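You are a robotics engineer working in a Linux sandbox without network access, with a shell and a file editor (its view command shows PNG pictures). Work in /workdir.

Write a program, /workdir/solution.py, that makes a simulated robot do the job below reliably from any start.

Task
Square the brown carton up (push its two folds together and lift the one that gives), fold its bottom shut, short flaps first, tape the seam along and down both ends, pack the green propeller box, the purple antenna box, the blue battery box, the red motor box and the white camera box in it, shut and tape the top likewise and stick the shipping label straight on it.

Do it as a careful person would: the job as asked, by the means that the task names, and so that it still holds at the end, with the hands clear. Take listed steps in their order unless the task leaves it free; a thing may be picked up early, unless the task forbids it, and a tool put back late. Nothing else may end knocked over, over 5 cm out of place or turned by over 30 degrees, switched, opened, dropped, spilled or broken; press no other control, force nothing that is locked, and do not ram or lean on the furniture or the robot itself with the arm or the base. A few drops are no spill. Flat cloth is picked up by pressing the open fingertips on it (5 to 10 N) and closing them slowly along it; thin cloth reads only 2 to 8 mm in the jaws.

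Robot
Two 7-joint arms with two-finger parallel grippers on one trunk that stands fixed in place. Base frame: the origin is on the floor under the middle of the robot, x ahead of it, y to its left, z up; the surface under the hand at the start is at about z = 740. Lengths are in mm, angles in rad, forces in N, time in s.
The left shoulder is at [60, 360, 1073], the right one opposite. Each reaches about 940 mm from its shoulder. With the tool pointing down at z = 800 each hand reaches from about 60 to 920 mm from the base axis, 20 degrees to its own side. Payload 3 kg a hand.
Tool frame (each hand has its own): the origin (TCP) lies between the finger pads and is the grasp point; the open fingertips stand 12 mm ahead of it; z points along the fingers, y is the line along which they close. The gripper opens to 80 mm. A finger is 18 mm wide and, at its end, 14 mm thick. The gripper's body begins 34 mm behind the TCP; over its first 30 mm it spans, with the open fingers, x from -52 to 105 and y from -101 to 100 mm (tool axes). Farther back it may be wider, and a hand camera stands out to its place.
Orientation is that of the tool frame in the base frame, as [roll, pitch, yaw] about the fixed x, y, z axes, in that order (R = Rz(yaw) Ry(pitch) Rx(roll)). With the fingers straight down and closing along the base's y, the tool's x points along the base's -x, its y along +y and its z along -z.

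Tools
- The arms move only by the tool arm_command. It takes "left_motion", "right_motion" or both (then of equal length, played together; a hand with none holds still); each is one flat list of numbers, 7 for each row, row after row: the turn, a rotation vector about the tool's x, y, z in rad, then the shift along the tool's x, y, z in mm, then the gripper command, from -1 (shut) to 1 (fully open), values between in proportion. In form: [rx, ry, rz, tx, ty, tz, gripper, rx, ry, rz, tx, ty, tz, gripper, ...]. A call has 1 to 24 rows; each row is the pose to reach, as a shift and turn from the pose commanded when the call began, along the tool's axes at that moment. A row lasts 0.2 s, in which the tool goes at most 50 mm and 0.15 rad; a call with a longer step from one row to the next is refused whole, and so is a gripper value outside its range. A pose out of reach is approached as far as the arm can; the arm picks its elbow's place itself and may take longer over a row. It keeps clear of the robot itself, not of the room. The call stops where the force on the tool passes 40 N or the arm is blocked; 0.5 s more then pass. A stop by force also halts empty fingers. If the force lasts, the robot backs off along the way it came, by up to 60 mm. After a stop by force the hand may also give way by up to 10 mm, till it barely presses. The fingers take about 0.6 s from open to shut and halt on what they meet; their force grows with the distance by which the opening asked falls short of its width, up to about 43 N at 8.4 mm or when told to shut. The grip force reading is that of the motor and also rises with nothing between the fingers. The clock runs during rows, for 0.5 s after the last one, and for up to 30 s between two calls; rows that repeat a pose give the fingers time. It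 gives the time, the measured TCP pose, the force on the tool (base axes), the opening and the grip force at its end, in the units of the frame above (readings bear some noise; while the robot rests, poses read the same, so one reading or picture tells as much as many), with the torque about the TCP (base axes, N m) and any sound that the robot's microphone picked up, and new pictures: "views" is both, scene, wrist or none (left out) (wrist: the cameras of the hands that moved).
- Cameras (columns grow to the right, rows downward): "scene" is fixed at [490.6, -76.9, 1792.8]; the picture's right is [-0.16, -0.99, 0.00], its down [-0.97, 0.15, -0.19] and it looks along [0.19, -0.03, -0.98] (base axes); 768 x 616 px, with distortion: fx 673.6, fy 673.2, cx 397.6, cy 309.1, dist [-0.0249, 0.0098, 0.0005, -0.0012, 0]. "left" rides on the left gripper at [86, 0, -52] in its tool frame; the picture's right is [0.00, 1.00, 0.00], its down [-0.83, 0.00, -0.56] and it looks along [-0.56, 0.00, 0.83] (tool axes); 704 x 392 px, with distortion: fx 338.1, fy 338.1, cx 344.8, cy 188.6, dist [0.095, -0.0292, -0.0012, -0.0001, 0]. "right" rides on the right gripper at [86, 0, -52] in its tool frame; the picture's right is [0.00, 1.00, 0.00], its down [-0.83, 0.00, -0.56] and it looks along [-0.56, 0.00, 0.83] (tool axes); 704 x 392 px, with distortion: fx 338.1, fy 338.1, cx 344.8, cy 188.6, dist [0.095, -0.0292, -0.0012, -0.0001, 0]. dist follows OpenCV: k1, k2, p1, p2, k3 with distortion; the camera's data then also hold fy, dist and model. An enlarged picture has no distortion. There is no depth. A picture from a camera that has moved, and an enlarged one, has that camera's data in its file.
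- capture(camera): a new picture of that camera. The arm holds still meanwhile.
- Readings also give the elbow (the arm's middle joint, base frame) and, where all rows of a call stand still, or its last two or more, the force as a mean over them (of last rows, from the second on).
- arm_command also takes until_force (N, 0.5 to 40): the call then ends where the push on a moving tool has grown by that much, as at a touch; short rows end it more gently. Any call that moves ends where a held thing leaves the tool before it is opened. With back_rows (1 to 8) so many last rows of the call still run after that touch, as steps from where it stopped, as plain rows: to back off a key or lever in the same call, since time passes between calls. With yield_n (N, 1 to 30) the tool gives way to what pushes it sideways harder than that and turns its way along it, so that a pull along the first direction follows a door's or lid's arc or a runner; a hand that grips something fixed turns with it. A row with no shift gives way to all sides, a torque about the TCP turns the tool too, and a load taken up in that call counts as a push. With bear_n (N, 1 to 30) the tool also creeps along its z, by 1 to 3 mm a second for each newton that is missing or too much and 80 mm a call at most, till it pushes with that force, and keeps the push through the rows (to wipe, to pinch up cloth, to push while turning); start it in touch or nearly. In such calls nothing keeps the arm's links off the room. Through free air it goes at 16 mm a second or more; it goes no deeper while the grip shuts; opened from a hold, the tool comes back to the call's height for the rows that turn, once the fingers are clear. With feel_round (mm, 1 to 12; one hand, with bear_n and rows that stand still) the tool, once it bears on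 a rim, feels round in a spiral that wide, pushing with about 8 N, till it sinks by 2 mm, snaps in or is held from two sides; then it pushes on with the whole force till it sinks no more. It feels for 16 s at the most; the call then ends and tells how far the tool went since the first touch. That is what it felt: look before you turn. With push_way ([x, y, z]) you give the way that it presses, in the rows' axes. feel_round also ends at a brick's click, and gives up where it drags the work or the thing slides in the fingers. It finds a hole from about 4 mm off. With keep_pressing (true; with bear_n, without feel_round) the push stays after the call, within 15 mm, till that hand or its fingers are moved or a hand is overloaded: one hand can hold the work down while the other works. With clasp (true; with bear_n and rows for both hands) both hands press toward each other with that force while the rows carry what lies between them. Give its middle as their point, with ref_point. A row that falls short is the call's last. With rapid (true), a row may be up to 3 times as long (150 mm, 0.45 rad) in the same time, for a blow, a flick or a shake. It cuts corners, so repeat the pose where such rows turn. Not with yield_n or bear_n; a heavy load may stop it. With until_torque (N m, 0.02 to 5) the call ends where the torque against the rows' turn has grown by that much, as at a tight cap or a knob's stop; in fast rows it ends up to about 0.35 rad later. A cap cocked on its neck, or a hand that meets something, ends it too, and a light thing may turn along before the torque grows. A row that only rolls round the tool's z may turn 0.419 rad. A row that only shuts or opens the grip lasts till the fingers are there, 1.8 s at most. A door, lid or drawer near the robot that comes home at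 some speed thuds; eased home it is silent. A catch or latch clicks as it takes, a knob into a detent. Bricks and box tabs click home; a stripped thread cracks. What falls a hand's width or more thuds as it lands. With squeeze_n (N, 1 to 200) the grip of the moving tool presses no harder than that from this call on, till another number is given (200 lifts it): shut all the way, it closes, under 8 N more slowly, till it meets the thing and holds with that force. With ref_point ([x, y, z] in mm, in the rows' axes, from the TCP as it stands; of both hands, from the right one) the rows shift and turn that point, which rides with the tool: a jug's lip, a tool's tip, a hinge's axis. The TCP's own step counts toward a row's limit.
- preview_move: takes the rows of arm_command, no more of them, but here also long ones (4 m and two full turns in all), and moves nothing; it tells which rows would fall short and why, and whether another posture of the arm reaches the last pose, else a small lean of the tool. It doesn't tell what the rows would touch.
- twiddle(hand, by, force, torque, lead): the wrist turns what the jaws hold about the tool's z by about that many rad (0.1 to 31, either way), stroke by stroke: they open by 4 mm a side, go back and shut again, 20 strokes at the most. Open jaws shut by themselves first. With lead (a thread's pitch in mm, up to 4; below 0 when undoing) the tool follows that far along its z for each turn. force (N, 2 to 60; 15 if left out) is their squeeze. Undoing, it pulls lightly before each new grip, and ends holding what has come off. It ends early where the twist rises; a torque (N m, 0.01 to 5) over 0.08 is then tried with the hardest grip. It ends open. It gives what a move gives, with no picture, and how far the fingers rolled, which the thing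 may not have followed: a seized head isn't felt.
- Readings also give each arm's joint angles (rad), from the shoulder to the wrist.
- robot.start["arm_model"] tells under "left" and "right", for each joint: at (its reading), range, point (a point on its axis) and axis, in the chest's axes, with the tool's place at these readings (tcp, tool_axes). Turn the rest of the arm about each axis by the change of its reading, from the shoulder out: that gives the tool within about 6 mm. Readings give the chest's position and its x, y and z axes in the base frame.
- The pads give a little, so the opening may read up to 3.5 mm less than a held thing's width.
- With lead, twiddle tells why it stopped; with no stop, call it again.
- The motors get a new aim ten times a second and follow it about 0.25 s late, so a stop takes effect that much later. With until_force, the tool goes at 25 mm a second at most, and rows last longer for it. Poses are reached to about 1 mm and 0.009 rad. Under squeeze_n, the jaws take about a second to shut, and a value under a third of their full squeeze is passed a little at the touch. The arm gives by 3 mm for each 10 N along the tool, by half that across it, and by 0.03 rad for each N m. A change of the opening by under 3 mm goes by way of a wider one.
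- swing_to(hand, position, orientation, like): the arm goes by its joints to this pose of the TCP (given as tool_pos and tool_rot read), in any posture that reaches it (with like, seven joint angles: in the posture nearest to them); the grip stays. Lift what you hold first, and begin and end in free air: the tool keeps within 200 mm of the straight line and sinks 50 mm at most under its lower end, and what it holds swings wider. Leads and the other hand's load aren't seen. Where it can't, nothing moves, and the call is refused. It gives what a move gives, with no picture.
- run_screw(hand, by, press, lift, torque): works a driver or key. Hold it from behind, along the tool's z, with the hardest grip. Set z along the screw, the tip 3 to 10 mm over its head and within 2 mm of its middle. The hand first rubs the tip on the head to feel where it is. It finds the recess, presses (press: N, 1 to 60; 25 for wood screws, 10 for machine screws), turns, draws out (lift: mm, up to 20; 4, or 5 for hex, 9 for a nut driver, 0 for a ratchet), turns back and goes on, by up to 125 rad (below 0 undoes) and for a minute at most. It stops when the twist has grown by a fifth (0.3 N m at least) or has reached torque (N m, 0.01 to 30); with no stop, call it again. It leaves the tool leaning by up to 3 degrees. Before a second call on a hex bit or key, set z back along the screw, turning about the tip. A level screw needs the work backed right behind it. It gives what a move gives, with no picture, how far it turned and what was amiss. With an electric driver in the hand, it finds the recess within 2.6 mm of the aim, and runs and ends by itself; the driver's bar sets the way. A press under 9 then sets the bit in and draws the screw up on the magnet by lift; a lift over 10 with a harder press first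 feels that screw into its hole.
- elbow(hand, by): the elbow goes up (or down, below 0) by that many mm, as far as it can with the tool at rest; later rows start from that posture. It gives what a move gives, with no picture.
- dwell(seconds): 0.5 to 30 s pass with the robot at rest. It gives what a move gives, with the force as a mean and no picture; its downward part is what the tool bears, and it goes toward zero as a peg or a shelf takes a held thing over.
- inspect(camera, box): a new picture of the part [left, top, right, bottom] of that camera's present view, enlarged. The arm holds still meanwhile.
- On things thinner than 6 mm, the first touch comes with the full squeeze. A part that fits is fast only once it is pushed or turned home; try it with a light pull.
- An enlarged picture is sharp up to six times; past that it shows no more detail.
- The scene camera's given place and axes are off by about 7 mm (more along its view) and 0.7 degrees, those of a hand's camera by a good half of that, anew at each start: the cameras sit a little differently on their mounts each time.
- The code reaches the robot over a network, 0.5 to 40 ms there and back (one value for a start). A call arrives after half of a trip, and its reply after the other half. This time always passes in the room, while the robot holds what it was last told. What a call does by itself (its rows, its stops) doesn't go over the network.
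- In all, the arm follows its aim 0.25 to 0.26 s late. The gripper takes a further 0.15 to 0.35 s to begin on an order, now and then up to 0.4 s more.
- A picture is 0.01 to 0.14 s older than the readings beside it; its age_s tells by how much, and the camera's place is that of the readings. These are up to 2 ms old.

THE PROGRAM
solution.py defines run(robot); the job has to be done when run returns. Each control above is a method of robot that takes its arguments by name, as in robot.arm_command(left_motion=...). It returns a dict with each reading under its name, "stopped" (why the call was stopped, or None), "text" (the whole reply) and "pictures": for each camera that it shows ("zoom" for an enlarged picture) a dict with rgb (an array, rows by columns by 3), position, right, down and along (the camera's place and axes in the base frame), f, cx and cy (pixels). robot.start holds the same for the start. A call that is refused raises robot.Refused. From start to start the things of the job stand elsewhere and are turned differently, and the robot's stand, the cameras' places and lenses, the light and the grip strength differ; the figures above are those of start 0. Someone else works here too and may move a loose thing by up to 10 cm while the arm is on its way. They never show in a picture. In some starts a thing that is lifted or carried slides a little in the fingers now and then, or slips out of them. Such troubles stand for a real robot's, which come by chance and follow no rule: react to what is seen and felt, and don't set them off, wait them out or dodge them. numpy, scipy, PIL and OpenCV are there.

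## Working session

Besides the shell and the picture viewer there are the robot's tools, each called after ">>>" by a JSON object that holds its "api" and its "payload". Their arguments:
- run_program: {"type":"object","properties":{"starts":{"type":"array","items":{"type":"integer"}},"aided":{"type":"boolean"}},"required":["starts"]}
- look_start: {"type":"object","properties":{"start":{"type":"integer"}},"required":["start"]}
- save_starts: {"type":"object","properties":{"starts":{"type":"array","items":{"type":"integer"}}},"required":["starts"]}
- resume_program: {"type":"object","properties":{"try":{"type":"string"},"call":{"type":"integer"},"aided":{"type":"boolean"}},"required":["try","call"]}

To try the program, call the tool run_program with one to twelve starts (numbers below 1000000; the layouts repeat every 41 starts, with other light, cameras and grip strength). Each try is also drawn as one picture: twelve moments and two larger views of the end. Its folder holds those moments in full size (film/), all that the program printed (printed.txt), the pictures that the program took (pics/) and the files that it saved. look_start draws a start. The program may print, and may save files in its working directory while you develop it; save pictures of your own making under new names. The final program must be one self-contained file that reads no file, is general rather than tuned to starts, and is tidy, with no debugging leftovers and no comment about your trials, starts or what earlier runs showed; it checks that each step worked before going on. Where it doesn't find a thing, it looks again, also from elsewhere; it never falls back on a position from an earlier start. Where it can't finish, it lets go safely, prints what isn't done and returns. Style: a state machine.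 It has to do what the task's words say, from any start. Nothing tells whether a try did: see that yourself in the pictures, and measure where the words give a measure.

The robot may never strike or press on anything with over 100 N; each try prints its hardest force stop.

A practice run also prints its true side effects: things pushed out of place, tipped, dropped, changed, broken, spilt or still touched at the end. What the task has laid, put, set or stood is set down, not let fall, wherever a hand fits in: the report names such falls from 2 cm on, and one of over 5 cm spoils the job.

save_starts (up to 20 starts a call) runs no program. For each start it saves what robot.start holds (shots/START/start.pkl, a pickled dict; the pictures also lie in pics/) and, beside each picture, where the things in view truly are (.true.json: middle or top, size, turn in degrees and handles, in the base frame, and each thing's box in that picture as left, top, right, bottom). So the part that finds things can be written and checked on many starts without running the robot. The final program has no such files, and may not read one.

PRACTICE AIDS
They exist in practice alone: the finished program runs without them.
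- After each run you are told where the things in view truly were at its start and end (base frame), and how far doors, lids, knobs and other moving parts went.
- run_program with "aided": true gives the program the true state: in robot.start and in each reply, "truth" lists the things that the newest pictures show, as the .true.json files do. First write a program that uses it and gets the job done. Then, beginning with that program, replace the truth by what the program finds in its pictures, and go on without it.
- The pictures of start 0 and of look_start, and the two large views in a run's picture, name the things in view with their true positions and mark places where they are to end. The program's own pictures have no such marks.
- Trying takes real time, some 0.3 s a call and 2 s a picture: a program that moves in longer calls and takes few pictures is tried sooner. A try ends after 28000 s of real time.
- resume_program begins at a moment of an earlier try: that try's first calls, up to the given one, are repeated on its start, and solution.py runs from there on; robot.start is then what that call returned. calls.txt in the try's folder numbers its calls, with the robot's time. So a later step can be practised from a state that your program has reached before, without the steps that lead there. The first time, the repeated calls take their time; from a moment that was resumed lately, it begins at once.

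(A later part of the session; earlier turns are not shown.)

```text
truly, at the start (base frame, mm): green propeller box middle [651.0, -9.0, 752.0], turned 68.0 degrees; brown carton inside top [539.0, -151.0, 818.0], turned -179.0 degrees; purple antenna box middle [594.0, 162.0, 753.0], turned 94.0 degrees; blue battery box middle [531.0, 5.0, 756.0], turned -15.0 degrees; red motor box middle [428.0, -16.0, 757.0], turned 173.0 degrees; white camera box middle [485.0, 111.0, 756.0], turned -164.0 degrees; shipping label middle [767.0, 87.0, 815.0], turned -95.0 degrees; folded orange t-shirt middle [635.0, 353.0, 792.0], turned -90.0 degrees; folded orange t-shirt middle [635.0, 348.0, 771.0], turned -89.0 degrees; brown carton left top flap middle [570.0, -280.0, 748.0], turned to 0.0 degrees (shut 90.0, open 0.0); brown carton front top flap middle [540.0, -285.0, 742.0], turned to 0.0 degrees (shut 90.0, open 0.0); brown carton left wall middle [569.0, -196.0, 748.0], turned to 2.0 degrees (shut 90.0, open 0.0); brown carton back top flap middle [390.0, -286.0, 751.0], turned to 0.0 degrees (shut 90.0, open 0.0); label feeder middle [800.0, 83.0, 777.0], turned -95.0 degrees; brown carton back wall middle [389.0, -198.0, 751.0], turned to 178.0 degrees (shut 90.0, open 0.0); brown carton left bottom flap middle [568.0, -111.0, 748.0], turned to 0.0 degrees (shut 90.0, open 0.0)
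truly, at the end (base frame, mm): brown carton middle [485.0, -129.0, 792.0], turned 24.0 degrees; shipping label middle [510.0, -163.0, 845.0], turned -67.0 degrees; folded orange t-shirt middle [635.0, 353.0, 792.0], turned -90.0 degrees; folded orange t-shirt middle [635.0, 348.0, 771.0], turned -89.0 degrees; folded orange t-shirt middle [635.0, 353.0, 750.0], turned -91.0 degrees; brown carton back top flap middle [538.0, -231.0, 843.0], turned to 89.7 degrees (shut 90.0, open 0.0); brown carton left top flap middle [456.0, -224.0, 839.0], turned to 89.8 degrees (shut 90.0, open 0.0); brown carton back wall middle [554.0, -266.0, 792.0], turned to 92.6 degrees (shut 90.0, open 0.0)
truly, parts that move: brown carton left top flap turns from 90 (shut) to 0 (open) degrees: 0 at the start, 0 to 92.4 on the way, 89.8 at the end; brown carton front top flap turns from 90 (shut) to 0 (open) degrees: 0 at the start, -87.7 to 90.1 on the way, 90.1 at the end; brown carton left wall turns from 90 (shut) to 0 (open) degrees: 2 at the start, 2 to 104 on the way, 87.4 at the end; brown carton back top flap turns from 90 (shut) to 0 (open) degrees: 0 at the start, -88.4 to 90.1 on the way, 89.7 at the end; brown carton back wall turns from 90 (shut) to 0 (open) degrees: 178 at the start, 76 to 178 on the way, 92.6 at the end; brown carton left bottom flap turns from 90 (shut) to 0 (open) degrees: 0 at the start, 0 to 172 on the way, 89.7 at the end; brown carton right top flap turns from 90 (shut) to 0 (open) degrees: -0 at the start, -0 to 92.5 on the way, 89.8 at the end; brown carton back bottom flap turns from 90 (shut) to 0 (open) degrees: 0 at the start, -0.3 to 90.4 on the way, 90 at the end
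take_gun: practice drop
tape: the roller does not meet the carton
tape: the gun is caught
put_gun: practice drop
The job is done.
end t 1478 calls 765

start 120: the program ran to its end; ended at 740 s after 369 calls; force stops 0; side effects: none; picture: runs/080_start120/film.png
truly, at the start (base frame, mm): brown carton middle [609.0, -143.0, 742.0], turned -90.0 degrees; green propeller box middle [622.0, 130.0, 752.0], turned -49.0 degrees; brown carton inside top [564.0, -143.0, 818.0], turned -90.0 degrees; purple antenna box middle [627.0, 233.0, 753.0], turned 91.0 degrees; blue battery box middle [534.0, 25.0, 756.0], turned 152.0 degrees; red motor box middle [364.0, 48.0, 757.0], turned -165.0 degrees; white camera box middle [454.0, 173.0, 756.0], turned -90.0 degrees; shipping label middle [764.0, 176.0, 815.0], turned -75.0 degrees; brown carton left bottom flap middle [524.0, -113.0, 748.0], turned to 0.0 degrees (shut 90.0, open 0.0); brown carton front bottom flap middle [520.0, -143.0, 742.0], turned to 0.0 degrees (shut 90.0, open 0.0); brown carton back bottom flap middle [520.0, -293.0, 751.0], turned to 0.0 degrees (shut 90.0, open 0.0); brown carton left wall middle [609.0, -113.0, 748.0], turned to 2.0 degrees (shut 90.0, open 0.0); brown carton back wall middle [609.0, -293.0, 751.0], turned to 178.0 degrees (shut 90.0, open 0.0); brown carton right bottom flap middle [524.0, -323.0, 744.0], turned to -0.0 degrees (shut 90.0, open 0.0); brown carton right wall middle [609.0, -323.0, 744.0], turned to 2.0 degrees (shut 90.0, open 0.0); brown carton left top flap middle [694.0, -113.0, 748.0], turned to 0.0 degrees (shut 90.0, open 0.0)
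truly, at the end (base frame, mm): brown carton middle [521.0, -300.0, 866.0], turned -156.0 degrees; green propeller box middle [622.0, 130.0, 752.0], turned -49.0 degrees; brown carton inside top [552.0, -370.0, 911.0], turned -156.0 degrees; purple antenna box middle [403.0, 259.0, 753.0], turned 90.0 degrees; blue battery box middle [578.0, 205.0, 756.0], turned 135.0 degrees; red motor box middle [364.0, 48.0, 757.0], turned -165.0 degrees; white camera box middle [454.0, 173.0, 756.0], turned -90.0 degrees; shipping label middle [764.0, 176.0, 815.0], turned -75.0 degrees; brown carton back bottom flap middle [565.0, -415.0, 940.0], turned to 52.6 degrees (shut 90.0, open 0.0); brown carton front bottom flap middle [533.0, -327.0, 941.0], turned to 51.1 degrees (shut 90.0, open 0.0); brown carton right bottom flap middle [487.0, -401.0, 911.0], turned to 92.6 degrees (shut 90.0, open 0.0); brown carton left bottom flap middle [611.0, -342.0, 911.0], turned to 93.3 degrees (shut 90.0, open 0.0); brown carton back wall middle [577.0, -443.0, 866.0], turned to 92.6 degrees (shut 90.0, open 0.0); brown carton right wall middle [451.0, -415.0, 866.0], turned to 87.4 degrees (shut 90.0, open 0.0); brown carton left wall middle [647.0, -329.0, 866.0], turned to 87.4 degrees (shut 90.0, open 0.0); brown carton back top flap middle [577.0, -442.0, 778.0], turned to 1.1 degrees (shut 90.0, open 0.0)
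truly, parts that move: brown carton left bottom flap turns from 90 (shut) to 0 (open) degrees: 0 at the start, 0 to 172 on the way, 93.3 at the end; brown carton front bottom flap turns from 90 (shut) to 0 (open) degrees: 0 at the start, 0 to 90.4 on the way, 51.1 at the end; brown carton back bottom flap turns from 90 (shut) to 0 (open) degrees: 0 at the start, -0.1 to 90 on the way, 52.6 at the end; brown carton left wall turns from 90 (shut) to 0 (open) degrees: 2 at the start, 2 to 99.6 on the way, 87.4 at the end; brown carton back wall turns from 90 (shut) to 0 (open) degrees: 178 at the start, 80.4 to 178 on the way, 92.6 at the end; brown carton right bottom flap turns from 90 (shut) to 0 (open) degrees: -0 at the start, -0 to 172 on the way, 92.6 at the end; brown carton right wall turns from 90 (shut) to 0 (open) degrees: 2 at the start, 2 to 99.6 on the way, 87.4 at the end; brown carton left top flap turns from 90 (shut) to 0 (open) degrees: 0 at the start, 0 to 0 on the way, 0 at the end
take_gun: stopped in row 13 (right hand): the held thing left the tool; the commanded pose is now the measured one
turn: the fingers shut to 8 mm instead of 3.6 mm
turn: the fingers shut to 8 mm instead of 3.6 mm
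turn: the fingers shut to 8 mm instead of 3.6 mm
turn: the carton is not to be seen
fold_longs: the carton is not to be seen
fold_longs: the carton is not to be seen
fold_longs: the carton is not to be seen
fold_longs: the carton is not to be seen
dev stop: fold_longs the carton is not to be seen call 369
end t 740 calls 369

start 95: the program ran to its end; ended at 608 s after 324 calls; force stops 0; side effects: none; picture: runs/080_start95/film.png
truly, at the start (base frame, mm): brown carton middle [712.0, -145.0, 742.0], turned -67.0 degrees; green propeller box middle [745.0, 116.0, 752.0], turned -95.0 degrees; brown carton inside top [671.0, -162.0, 818.0], turned -67.0 degrees; purple antenna box middle [771.0, 205.0, 753.0], turned 68.0 degrees; blue battery box middle [780.0, 41.0, 756.0], turned -103.0 degrees; red motor box middle [603.0, 18.0, 757.0], turned 117.0 degrees; white camera box middle [597.0, 192.0, 756.0], turned 72.0 degrees; shipping label middle [915.0, 174.0, 815.0], turned -82.0 degrees; folded orange t-shirt middle [785.0, 403.0, 792.0], turned -90.0 degrees; brown carton left bottom flap middle [622.0, -150.0, 748.0], turned to 0.0 degrees (shut 90.0, open 0.0); brown carton front bottom flap middle [630.0, -179.0, 742.0], turned to 0.0 degrees (shut 90.0, open 0.0); folded orange t-shirt middle [785.0, 398.0, 771.0], turned -89.0 degrees; folded orange t-shirt middle [785.0, 404.0, 750.0], turned -91.0 degrees; brown carton left wall middle [700.0, -117.0, 748.0], turned to 2.0 degrees (shut 90.0, open 0.0); brown carton back bottom flap middle [688.0, -318.0, 751.0], turned to 0.0 degrees (shut 90.0, open 0.0); brown carton back wall middle [770.0, -283.0, 751.0], turned to 178.0 degrees (shut 90.0, open 0.0)
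truly, at the end (base frame, mm): brown carton middle [646.0, -263.0, 866.0], turned -150.0 degrees; green propeller box middle [745.0, 116.0, 752.0], turned -95.0 degrees; purple antenna box middle [557.0, 288.0, 753.0], turned 90.0 degrees; blue battery box middle [778.0, 47.0, 756.0], turned -103.0 degrees; red motor box middle [609.0, 83.0, 757.0], turned 135.0 degrees; white camera box middle [597.0, 192.0, 756.0], turned 72.0 degrees; shipping label middle [915.0, 174.0, 815.0], turned -82.0 degrees; brown carton right bottom flap middle [622.0, -366.0, 911.0], turned to 93.3 degrees (shut 90.0, open 0.0); brown carton right wall middle [588.0, -384.0, 866.0], turned to 87.4 degrees (shut 90.0, open 0.0); brown carton back bottom flap middle [701.0, -373.0, 940.0], turned to 52.8 degrees (shut 90.0, open 0.0); brown carton back wall middle [716.0, -399.0, 866.0], turned to 92.6 degrees (shut 90.0, open 0.0); brown carton front bottom flap middle [661.0, -289.0, 941.0], turned to 51.7 degrees (shut 90.0, open 0.0); brown carton right top flap middle [588.0, -384.0, 782.0], turned to -0.0 degrees (shut 90.0, open 0.0); brown carton left bottom flap middle [740.0, -296.0, 912.0], turned to 91.7 degrees (shut 90.0, open 0.0); folded orange t-shirt middle [785.0, 403.0, 792.0], turned -90.0 degrees; brown carton back top flap middle [716.0, -398.0, 778.0], turned to 1.6 degrees (shut 90.0, open 0.0)
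truly, parts that move: brown carton left bottom flap turns from 90 (shut) to 0 (open) degrees: 0 at the start, 0 to 172 on the way, 91.7 at the end; brown carton front bottom flap turns from 90 (shut) to 0 (open) degrees: 0 at the start, 0 to 90.4 on the way, 51.7 at the end; brown carton left wall turns from 90 (shut) to 0 (open) degrees: 2 at the start, 2 to 104.7 on the way, 87.4 at the end; brown carton back bottom flap turns from 90 (shut) to 0 (open) degrees: 0 at the start, -0.4 to 90.4 on the way, 52.8 at the end; brown carton back wall turns from 90 (shut) to 0 (open) degrees: 178 at the start, 75.3 to 178 on the way, 92.6 at the end; brown carton right bottom flap turns from 90 (shut) to 0 (open) degrees: -0 at the start, -0 to 172 on the way, 93.3 at the end; brown carton left top flap turns from 90 (shut) to 0 (open) degrees: 0 at the start, 0 to 0 on the way, 0 at the end; brown carton front top flap turns from 90 (shut) to 0 (open) degrees: 0 at the start, 0 to 1.8 on the way, 0.9 at the end
clear: stopped in row 5 (left hand): the held thing left the tool; the commanded pose is now the measured one
take_gun: practice drop
turn: the fingers shut to 9 mm instead of 3.6 mm
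turn: stopped in row 4 (right hand): the held thing left the tool; the commanded pose is now the measured one
Not done: tape the bottom, pack the green box, pack the purple box, pack the blue box, pack the red box, pack the white box, shut the top, tape the top, stick the label
end t 608 calls 324

start 99: the program ran to its end; ended at 607 s after 307 calls; force stops 0; side effects: none; picture: runs/080_start99/film.png
truly, at the start (base frame, mm): brown carton middle [580.0, -109.0, 742.0], turned -110.0 degrees; green propeller box middle [504.0, 88.0, 752.0], turned -18.0 degrees; brown carton inside top [538.0, -93.0, 818.0], turned -110.0 degrees; purple antenna box middle [589.0, 206.0, 753.0], turned -1.0 degrees; blue battery box middle [767.0, 91.0, 756.0], turned -18.0 degrees; red motor box middle [648.0, 109.0, 757.0], turned -122.0 degrees; white camera box middle [525.0, 191.0, 756.0], turned 155.0 degrees; shipping label middle [841.0, 127.0, 815.0], turned -92.0 degrees; brown carton back top flap middle [612.0, -280.0, 751.0], turned to 0.0 degrees (shut 90.0, open 0.0); brown carton front top flap middle [664.0, -139.0, 742.0], turned to 0.0 degrees (shut 90.0, open 0.0); brown carton left top flap middle [670.0, -110.0, 748.0], turned to 0.0 degrees (shut 90.0, open 0.0); brown carton back wall middle [528.0, -249.0, 751.0], turned to 178.0 degrees (shut 90.0, open 0.0); brown carton left wall middle [591.0, -80.0, 748.0], turned to 2.0 degrees (shut 90.0, open 0.0); folded orange t-shirt middle [685.0, 403.0, 792.0], turned -90.0 degrees; brown carton back bottom flap middle [445.0, -219.0, 751.0], turned to 0.0 degrees (shut 90.0, open 0.0); folded orange t-shirt middle [685.0, 398.0, 771.0], turned -89.0 degrees
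truly, at the end (base frame, mm): brown carton middle [490.0, -37.0, 866.0], turned -153.0 degrees; green propeller box middle [435.0, 105.0, 752.0], turned -45.0 degrees; brown carton inside top [524.0, -106.0, 911.0], turned -153.0 degrees; purple antenna box middle [589.0, 206.0, 753.0], turned -1.0 degrees; blue battery box middle [745.0, 68.0, 756.0], turned -17.0 degrees; red motor box middle [648.0, 109.0, 757.0], turned -122.0 degrees; white camera box middle [525.0, 191.0, 756.0], turned 155.0 degrees; shipping label middle [841.0, 127.0, 815.0], turned -92.0 degrees; brown carton back bottom flap middle [540.0, -151.0, 941.0], turned to 52.0 degrees (shut 90.0, open 0.0); brown carton right bottom flap middle [461.0, -140.0, 911.0], turned to 93.7 degrees (shut 90.0, open 0.0); brown carton back wall middle [553.0, -178.0, 866.0], turned to 92.6 degrees (shut 90.0, open 0.0); brown carton front bottom flap middle [502.0, -60.0, 945.0], turned to 42.4 degrees (shut 90.0, open 0.0); brown carton right wall middle [426.0, -155.0, 866.0], turned to 87.4 degrees (shut 90.0, open 0.0); brown carton left bottom flap middle [582.0, -75.0, 911.0], turned to 92.7 degrees (shut 90.0, open 0.0); folded orange t-shirt middle [685.0, 403.0, 792.0], turned -90.0 degrees; brown carton back top flap middle [553.0, -177.0, 778.0], turned to 1.0 degrees (shut 90.0, open 0.0)
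truly, parts that move: brown carton back top flap turns from 90 (shut) to 0 (open) degrees: 0 at the start, 0 to 3.2 on the way, 1 at the end; brown carton front top flap turns from 90 (shut) to 0 (open) degrees: 0 at the start, -2.8 to 1.2 on the way, 0.9 at the end; brown carton left top flap turns from 90 (shut) to 0 (open) degrees: 0 at the start, 0 to 1 on the way, 1 at the end; brown carton back wall turns from 90 (shut) to 0 (open) degrees: 178 at the start, 79 to 178 on the way, 92.6 at the end; brown carton left wall turns from 90 (shut) to 0 (open) degrees: 2 at the start, 2 to 101 on the way, 87.4 at the end; brown carton back bottom flap turns from 90 (shut) to 0 (open) degrees: 0 at the start, -0.3 to 89.1 on the way, 52 at the end; brown carton right wall turns from 90 (shut) to 0 (open) degrees: 2 at the start, 2 to 101 on the way, 87.4 at the end; brown carton right top flap turns from 90 (shut) to 0 (open) degrees: -0 at the start, -0 to -0 on the way, -0 at the end
tape: practice drop
give_way: the fingers shut to 8 mm instead of 3.6 mm
give_way: the fingers shut to 8 mm instead of 3.6 mm
fetch_gun: the gun is not to be seen
fetch_gun: the gun is not to be seen
fetch_gun: the gun is not to be seen
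fetch_gun: the gun is not to be seen
fetch_gun: the gun is not to be seen
fetch_gun: the gun is not to be seen
dev stop: fetch_gun the gun is not to be seen call 307
end t 607 calls 307

start 84: the program ran to its end; ended at 1201 s after 651 calls; force stops 0; side effects: order gun on the floor; green propeller box was let fall 2 cm into its place; picture: runs/080_start84/film.png
truly, at the start (base frame, mm): brown carton middle [524.0, -166.0, 742.0], turned -117.0 degrees; green propeller box middle [529.0, 105.0, 752.0], turned -103.0 degrees; brown carton inside top [485.0, -146.0, 818.0], turned -117.0 degrees; purple antenna box middle [655.0, 175.0, 753.0], turned 75.0 degrees; blue battery box middle [669.0, -17.0, 756.0], turned 168.0 degrees; red motor box middle [644.0, 85.0, 757.0], turned -74.0 degrees; white camera box middle [483.0, 177.0, 756.0], turned 177.0 degrees; shipping label middle [748.0, 70.0, 815.0], turned -90.0 degrees; brown carton left wall middle [538.0, -139.0, 748.0], turned to 2.0 degrees (shut 90.0, open 0.0); folded orange t-shirt middle [635.0, 353.0, 792.0], turned -90.0 degrees; brown carton left bottom flap middle [462.0, -100.0, 748.0], turned to 0.0 degrees (shut 90.0, open 0.0); brown carton front bottom flap middle [445.0, -126.0, 742.0], turned to 0.0 degrees (shut 90.0, open 0.0); folded orange t-shirt middle [635.0, 348.0, 771.0], turned -89.0 degrees; brown carton left top flap middle [614.0, -178.0, 748.0], turned to 0.0 degrees (shut 90.0, open 0.0); brown carton back wall middle [456.0, -299.0, 751.0], turned to 178.0 degrees (shut 90.0, open 0.0); brown carton front top flap middle [603.0, -206.0, 742.0], turned to 0.0 degrees (shut 90.0, open 0.0)
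truly, at the end (base frame, mm): brown carton middle [494.0, -97.0, 792.0], turned 29.0 degrees; shipping label middle [748.0, 70.0, 815.0], turned -90.0 degrees; brown carton back top flap middle [556.0, -195.0, 843.0], turned to 89.9 degrees (shut 90.0, open 0.0); brown carton left top flap middle [473.0, -194.0, 839.0], turned to 89.8 degrees (shut 90.0, open 0.0); brown carton front top flap middle [513.0, -130.0, 843.0], turned to 90.2 degrees (shut 90.0, open 0.0); brown carton back wall middle [574.0, -228.0, 792.0], turned to 92.5 degrees (shut 90.0, open 0.0); brown carton right top flap middle [595.0, -131.0, 839.0], turned to 89.9 degrees (shut 90.0, open 0.0); folded orange t-shirt middle [635.0, 353.0, 792.0], turned -90.0 degrees; brown carton left wall middle [441.0, -214.0, 792.0], turned to 87.5 degrees (shut 90.0, open 0.0); folded orange t-shirt middle [635.0, 348.0, 771.0], turned -89.0 degrees; folded orange t-shirt middle [635.0, 353.0, 750.0], turned -91.0 degrees; brown carton right wall middle [628.0, -111.0, 792.0], turned to 87.5 degrees (shut 90.0, open 0.0)
truly, parts that move: brown carton left wall turns from 90 (shut) to 0 (open) degrees: 2 at the start, 2 to 104.5 on the way, 87.5 at the end; brown carton left bottom flap turns from 90 (shut) to 0 (open) degrees: 0 at the start, 0 to 172 on the way, 89.8 at the end; brown carton front bottom flap turns from 90 (shut) to 0 (open) degrees: 0 at the start, -1.4 to 90.4 on the way, 90.1 at the end; brown carton left top flap turns from 90 (shut) to 0 (open) degrees: 0 at the start, 0 to 90.2 on the way, 89.8 at the end; brown carton back wall turns from 90 (shut) to 0 (open) degrees: 178 at the start, 75.5 to 178 on the way, 92.5 at the end; brown carton front top flap turns from 90 (shut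) to 0 (open) degrees: 0 at the start, -88 to 90.2 on the way, 90.2 at the end; brown carton back bottom flap turns from 90 (shut) to 0 (open) degrees: 0 at the start, -1.3 to 90.4 on the way, 90.1 at the end; brown carton back top flap turns from 90 (shut) to 0 (open) degrees: 0 at the start, -85.7 to 90.3 on the way, 89.9 at the end
take_gun: practice drop
put_gun: practice drop
fetch_gun: the fingers shut to 34 mm instead of 24 mm
fetch_gun: the gun is not to be seen
fetch_gun: the gun is not to be seen
fetch_gun: the gun is not to be seen
fetch_gun: the gun is not to be seen
fetch_gun: the gun is not to be seen
fetch_gun: the gun is not to be seen
dev stop: fetch_gun the gun is not to be seen call 650
end t 1201 calls 650

start 87: the program ran to its end; ended at 635 s after 341 calls; force stops 0; side effects: none; picture: runs/080_start87/film.png
truly, at the start (base frame, mm): brown carton middle [700.0, -110.0, 742.0], turned -91.0 degrees; green propeller box middle [795.0, 134.0, 752.0], turned -75.0 degrees; brown carton inside top [656.0, -109.0, 818.0], turned -91.0 degrees; purple antenna box middle [669.0, 179.0, 753.0], turned -159.0 degrees; blue battery box middle [626.0, 76.0, 756.0], turned 52.0 degrees; red motor box middle [595.0, 190.0, 757.0], turned -119.0 degrees; white camera box middle [764.0, 53.0, 756.0], turned 95.0 degrees; shipping label middle [927.0, 133.0, 815.0], turned -55.0 degrees; folded orange t-shirt middle [785.0, 403.0, 792.0], turned -90.0 degrees; folded orange t-shirt middle [785.0, 398.0, 771.0], turned -89.0 degrees; brown carton back bottom flap middle [608.0, -258.0, 751.0], turned to 0.0 degrees (shut 90.0, open 0.0); folded orange t-shirt middle [785.0, 404.0, 750.0], turned -91.0 degrees; brown carton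 front bottom flap middle [611.0, -108.0, 742.0], turned to 0.0 degrees (shut 90.0, open 0.0); brown carton left bottom flap middle [616.0, -78.0, 748.0], turned to 0.0 degrees (shut 90.0, open 0.0); brown carton back wall middle [697.0, -260.0, 751.0], turned to 178.0 degrees (shut 90.0, open 0.0); brown carton left wall middle [701.0, -80.0, 748.0], turned to 2.0 degrees (shut 90.0, open 0.0)
truly, at the end (base frame, mm): brown carton middle [491.0, 44.0, 866.0], turned -151.0 degrees; green propeller box middle [558.0, 285.0, 752.0], turned -90.0 degrees; brown carton inside top [528.0, -23.0, 911.0], turned -151.0 degrees; purple antenna box middle [710.0, 163.0, 753.0], turned 180.0 degrees; blue battery box middle [586.0, 383.0, 756.0], turned 90.0 degrees; red motor box middle [595.0, 190.0, 757.0], turned -119.0 degrees; white camera box middle [741.0, 53.0, 756.0], turned 116.0 degrees; shipping label middle [927.0, 133.0, 815.0], turned -55.0 degrees; brown carton back bottom flap middle [545.0, -67.0, 940.0], turned to 52.7 degrees (shut 90.0, open 0.0); brown carton right bottom flap middle [466.0, -60.0, 912.0], turned to 92.4 degrees (shut 90.0, open 0.0); brown carton back wall middle [560.0, -94.0, 866.0], turned to 92.6 degrees (shut 90.0, open 0.0); brown carton right wall middle [432.0, -77.0, 866.0], turned to 87.4 degrees (shut 90.0, open 0.0); brown carton front bottom flap middle [506.0, 17.0, 940.0], turned to 53.3 degrees (shut 90.0, open 0.0); brown carton left bottom flap middle [585.0, 10.0, 911.0], turned to 94.0 degrees (shut 90.0, open 0.0); brown carton back top flap middle [560.0, -93.0, 778.0], turned to 1.1 degrees (shut 90.0, open 0.0); folded orange t-shirt middle [785.0, 403.0, 792.0], turned -90.0 degrees
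truly, parts that move: brown carton back bottom flap turns from 90 (shut) to 0 (open) degrees: 0 at the start, -0.4 to 89.8 on the way, 52.7 at the end; brown carton front bottom flap turns from 90 (shut) to 0 (open) degrees: 0 at the start, 0 to 90.4 on the way, 53.3 at the end; brown carton left bottom flap turns from 90 (shut) to 0 (open) degrees: 0 at the start, 0 to 172 on the way, 94 at the end; brown carton back wall turns from 90 (shut) to 0 (open) degrees: 178 at the start, 78 to 178 on the way, 92.6 at the end; brown carton left wall turns from 90 (shut) to 0 (open) degrees: 2 at the start, 2 to 102 on the way, 87.4 at the end; brown carton right bottom flap turns from 90 (shut) to 0 (open) degrees: -0 at the start, -0 to 172 on the way, 92.4 at the end; brown carton right wall turns from 90 (shut) to 0 (open) degrees: 2 at the start, 2 to 102 on the way, 87.4 at the end; brown carton left top flap turns from 90 (shut) to 0 (open) degrees: 0 at the start, -0.3 to 0 on the way, -0.3 at the end
tape: practice drop
fetch_gun: the gun is not to be seen
fetch_gun: the gun is not to be seen
fetch_gun: the gun is not to be seen
fetch_gun: the gun is not to be seen
fetch_gun: the gun is not to be seen
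fetch_gun: the gun is not to be seen
fetch_gun: the gun is not to be seen
fetch_gun: the gun is not to be seen
dev stop: fetch_gun the gun is not to be seen call 341
end t 635 calls 341

start 102: the program ran to its end; ended at 549 s after 281 calls; force stops 0; side effects: none; picture: runs/080_start102/film.png
truly, at the start (base frame, mm): brown carton middle [690.0, -152.0, 742.0], turned -92.0 degrees; green propeller box middle [804.0, 122.0, 752.0], turned -178.0 degrees; brown carton inside top [646.0, -150.0, 818.0], turned -92.0 degrees; purple antenna box middle [680.0, 89.0, 753.0], turned -83.0 degrees; blue battery box middle [771.0, 11.0, 756.0], turned -92.0 degrees; red motor box middle [563.0, 6.0, 757.0], turned 91.0 degrees; white camera box middle [669.0, 180.0, 756.0], turned 171.0 degrees; shipping label middle [873.0, 104.0, 815.0], turned -83.0 degrees; brown carton back bottom flap middle [595.0, -298.0, 751.0], turned to 0.0 degrees (shut 90.0, open 0.0); folded orange t-shirt middle [785.0, 353.0, 792.0], turned -90.0 degrees; folded orange t-shirt middle [785.0, 348.0, 771.0], turned -89.0 degrees; brown carton front bottom flap middle [601.0, -148.0, 742.0], turned to 0.0 degrees (shut 90.0, open 0.0); brown carton back wall middle [684.0, -301.0, 751.0], turned to 178.0 degrees (shut 90.0, open 0.0); brown carton left bottom flap middle [606.0, -118.0, 748.0], turned to 0.0 degrees (shut 90.0, open 0.0); folded orange t-shirt middle [785.0, 354.0, 750.0], turned -91.0 degrees; label feeder middle [905.0, 108.0, 777.0], turned -83.0 degrees
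truly, at the end (base frame, mm): brown carton middle [512.0, -46.0, 866.0], turned -153.0 degrees; green propeller box middle [710.0, 85.0, 752.0], turned -178.0 degrees; brown carton inside top [546.0, -115.0, 911.0], turned -153.0 degrees; purple antenna box middle [658.0, 53.0, 753.0], turned 0.0 degrees; blue battery box middle [557.0, 233.0, 756.0], turned -90.0 degrees; red motor box middle [558.0, 132.0, 757.0], turned 89.0 degrees; white camera box middle [669.0, 180.0, 756.0], turned 171.0 degrees; shipping label middle [873.0, 104.0, 815.0], turned -83.0 degrees; brown carton back bottom flap middle [561.0, -159.0, 940.0], turned to 52.8 degrees (shut 90.0, open 0.0); brown carton right bottom flap middle [483.0, -149.0, 911.0], turned to 93.1 degrees (shut 90.0, open 0.0); brown carton front bottom flap middle [525.0, -72.0, 942.0], turned to 48.5 degrees (shut 90.0, open 0.0); brown carton back wall middle [575.0, -187.0, 866.0], turned to 92.6 degrees (shut 90.0, open 0.0); brown carton left bottom flap middle [604.0, -84.0, 912.0], turned to 92.0 degrees (shut 90.0, open 0.0); brown carton right wall middle [448.0, -165.0, 866.0], turned to 87.4 degrees (shut 90.0, open 0.0); brown carton left wall middle [639.0, -69.0, 866.0], turned to 87.4 degrees (shut 90.0, open 0.0); brown carton back top flap middle [575.0, -186.0, 778.0], turned to 1.1 degrees (shut 90.0, open 0.0)
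truly, parts that move: brown carton back bottom flap turns from 90 (shut) to 0 (open) degrees: 0 at the start, -0.2 to 90.4 on the way, 52.8 at the end; brown carton front bottom flap turns from 90 (shut) to 0 (open) degrees: 0 at the start, 0 to 90.4 on the way, 48.5 at the end; brown carton back wall turns from 90 (shut) to 0 (open) degrees: 178 at the start, 74 to 178 on the way, 92.6 at the end; brown carton left bottom flap turns from 90 (shut) to 0 (open) degrees: 0 at the start, 0 to 172 on the way, 92 at the end; brown carton left wall turns from 90 (shut) to 0 (open) degrees: 2 at the start, 2 to 106 on the way, 87.4 at the end; brown carton right bottom flap turns from 90 (shut) to 0 (open) degrees: -0 at the start, -0 to 172 on the way, 93.1 at the end; brown carton right wall turns from 90 (shut) to 0 (open) degrees: 2 at the start, 2 to 106 on the way, 87.4 at the end; brown carton back top flap turns from 90 (shut) to 0 (open) degrees: 0 at the start, -1.4 to 1.6 on the way, 1.1 at the end
tape: practice drop
give_way: stopped in row 3 (left hand): the held thing left the tool; the commanded pose is now the measured one
fetch_gun: found no way to get at the gun
fetch_gun: found no way to get at the gun
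fetch_gun: found no way to get at the gun
fetch_gun: found no way to get at the gun
fetch_gun: found no way to get at the gun
fetch_gun: found no way to get at the gun
fetch_gun: found no way to get at the gun
dev stop: fetch_gun found no way to get at the gun call 281
end t 549 calls 281

start 98: the program ran to its end; ended at 1218 s after 646 calls; force stops 0; side effects: green propeller box was let fall 2 cm into its place; purple antenna box was let fall 2 cm into its place; picture: runs/080_start98/film.png
truly, at the start (base frame, mm): brown carton middle [604.0, -143.0, 742.0], turned -73.0 degrees; green propeller box middle [695.0, 103.0, 752.0], turned -94.0 degrees; brown carton inside top [561.0, -156.0, 818.0], turned -73.0 degrees; purple antenna box middle [676.0, 160.0, 753.0], turned -95.0 degrees; blue battery box middle [649.0, 18.0, 756.0], turned -81.0 degrees; red motor box middle [588.0, 163.0, 757.0], turned 167.0 degrees; white camera box middle [529.0, 68.0, 756.0], turned -104.0 degrees; shipping label middle [827.0, 114.0, 815.0], turned -102.0 degrees; brown carton left bottom flap middle [514.0, -139.0, 748.0], turned to 0.0 degrees (shut 90.0, open 0.0); brown carton front bottom flap middle [519.0, -169.0, 742.0], turned to 0.0 degrees (shut 90.0, open 0.0); brown carton left wall middle [595.0, -114.0, 748.0], turned to 2.0 degrees (shut 90.0, open 0.0); brown carton back bottom flap middle [562.0, -312.0, 751.0], turned to 0.0 degrees (shut 90.0, open 0.0); brown carton back wall middle [647.0, -287.0, 751.0], turned to 178.0 degrees (shut 90.0, open 0.0); brown carton left top flap middle [677.0, -90.0, 748.0], turned to 0.0 degrees (shut 90.0, open 0.0); brown carton front top flap middle [689.0, -118.0, 742.0],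 turned to 0.0 degrees (shut 90.0, open 0.0); folded orange t-shirt middle [685.0, 353.0, 792.0], turned -90.0 degrees
truly, at the end (base frame, mm): brown carton middle [493.0, -54.0, 792.0], turned 31.0 degrees; shipping label middle [517.0, -88.0, 845.0], turned -58.0 degrees; red tape gun middle [636.0, -538.0, 769.0], turned 17.0 degrees; folded orange t-shirt middle [685.0, 353.0, 792.0], turned -90.0 degrees; folded orange t-shirt middle [685.0, 348.0, 771.0], turned -89.0 degrees; folded orange t-shirt middle [685.0, 354.0, 750.0], turned -91.0 degrees
truly, parts that move: brown carton left bottom flap turns from 90 (shut) to 0 (open) degrees: 0 at the start, 0 to 172 on the way, 89.7 at the end; brown carton front bottom flap turns from 90 (shut) to 0 (open) degrees: 0 at the start, 0 to 90.4 on the way, 90 at the end; brown carton left wall turns from 90 (shut) to 0 (open) degrees: 2 at the start, 2 to 105.1 on the way, 87.4 at the end; brown carton back bottom flap turns from 90 (shut) to 0 (open) degrees: 0 at the start, 0 to 90.4 on the way, 90 at the end; brown carton back wall turns from 90 (shut) to 0 (open) degrees: 178 at the start, 74.9 to 178 on the way, 92.6 at the end; brown carton left top flap turns from 90 (shut) to 0 (open) degrees: 0 at the start, 0 to 89.8 on the way, 89.7 at the end; brown carton front top flap turns from 90 (shut) to 0 (open) degrees: 0 at the start, -87.1 to 90.1 on the way, 90 at the end; brown carton right bottom flap turns from 90 (shut) to 0 (open) degrees: -0 at the start, -0 to 172 on the way, 89.7 at the end
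take_gun: practice drop
take_gun: practice drop
The job is done.
end t 1218 calls 646

start 111: the program ran to its end; ended at 812 s after 445 calls; force stops 1, the hardest at 40 N; side effects: none; picture: runs/080_start111/film.png
truly, at the start (base frame, mm): brown carton middle [676.0, -130.0, 742.0], turned -112.0 degrees; green propeller box middle [680.0, 115.0, 752.0], turned 106.0 degrees; brown carton inside top [634.0, -113.0, 818.0], turned -112.0 degrees; purple antenna box middle [701.0, 188.0, 753.0], turned -104.0 degrees; blue battery box middle [560.0, 65.0, 756.0], turned 62.0 degrees; red motor box middle [682.0, 35.0, 757.0], turned 131.0 degrees; white camera box middle [555.0, 158.0, 756.0], turned -100.0 degrees; shipping label middle [872.0, 139.0, 815.0], turned -97.0 degrees; brown carton back bottom flap middle [538.0, -236.0, 751.0], turned to 0.0 degrees (shut 90.0, open 0.0); brown carton front bottom flap middle [593.0, -97.0, 742.0], turned to 0.0 degrees (shut 90.0, open 0.0); brown carton left bottom flap middle [608.0, -70.0, 748.0], turned to 0.0 degrees (shut 90.0, open 0.0); brown carton back wall middle [620.0, -269.0, 751.0], turned to 178.0 degrees (shut 90.0, open 0.0); brown carton left wall middle [687.0, -102.0, 748.0], turned to 2.0 degrees (shut 90.0, open 0.0); brown carton back top flap middle [703.0, -302.0, 751.0], turned to 0.0 degrees (shut 90.0, open 0.0); brown carton front top flap middle [758.0, -163.0, 742.0], turned to 0.0 degrees (shut 90.0, open 0.0); brown carton left top flap middle [766.0, -133.0, 748.0], turned to 0.0 degrees (shut 90.0, open 0.0)
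truly, at the end (base frame, mm): brown carton middle [525.0, -52.0, 866.0], turned -155.0 degrees; green propeller box middle [680.0, 115.0, 752.0], turned 106.0 degrees; brown carton inside top [558.0, -121.0, 911.0], turned -155.0 degrees; purple antenna box middle [701.0, 188.0, 753.0], turned -104.0 degrees; blue battery box middle [460.0, 169.0, 756.0], turned 1.0 degrees; red motor box middle [682.0, 35.0, 757.0], turned 131.0 degrees; white camera box middle [555.0, 158.0, 756.0], turned -100.0 degrees; shipping label middle [872.0, 139.0, 815.0], turned -97.0 degrees; folded orange t-shirt middle [785.0, 403.0, 792.0], turned -90.0 degrees
truly, parts that move: brown carton back bottom flap turns from 90 (shut) to 0 (open) degrees: 0 at the start, 0 to 90.4 on the way, 53.3 at the end; brown carton front bottom flap turns from 90 (shut) to 0 (open) degrees: 0 at the start, 0 to 90.4 on the way, 52.9 at the end; brown carton left bottom flap turns from 90 (shut) to 0 (open) degrees: 0 at the start, 0 to 172 on the way, 92.7 at the end; brown carton back wall turns from 90 (shut) to 0 (open) degrees: 178 at the start, 74 to 178 on the way, 92.6 at the end; brown carton left wall turns from 90 (shut) to 0 (open) degrees: 2 at the start, 2 to 106 on the way, 87.4 at the end; brown carton back top flap turns from 90 (shut) to 0 (open) degrees: 0 at the start, -1.7 to 1.7 on the way, 1.1 at the end; brown carton front top flap turns from 90 (shut) to 0 (open) degrees: 0 at the start, -0.7 to 1.3 on the way, 1 at the end; brown carton left top flap turns from 90 (shut) to 0 (open) degrees: 0 at the start, 0 to 0 on the way, 0 at the end
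tape: practice drop
give_way: the fingers shut to 7 mm instead of 3.6 mm
fetch_gun: the fingers shut to 34 mm instead of 24 mm
fetch_gun: the fingers shut to 34 mm instead of 24 mm
fetch_gun: the fingers shut to 34 mm instead of 24 mm
fetch_gun: something is in the way of the fingers
fetch_gun: stopped in row 2 (right hand): the force on the tool passed its limit at 40 N (the readings are from after the stop); the commanded pose is now the measured one
fetch_gun: something is in the way of the fingers
fetch_gun: something is in the way of the fingers
Not done: tape the bottom, pack the green box, pack the purple box, pack the blue box, pack the red box, pack the white box, shut the top, tape the top, stick the label
end t 812 calls 445
```

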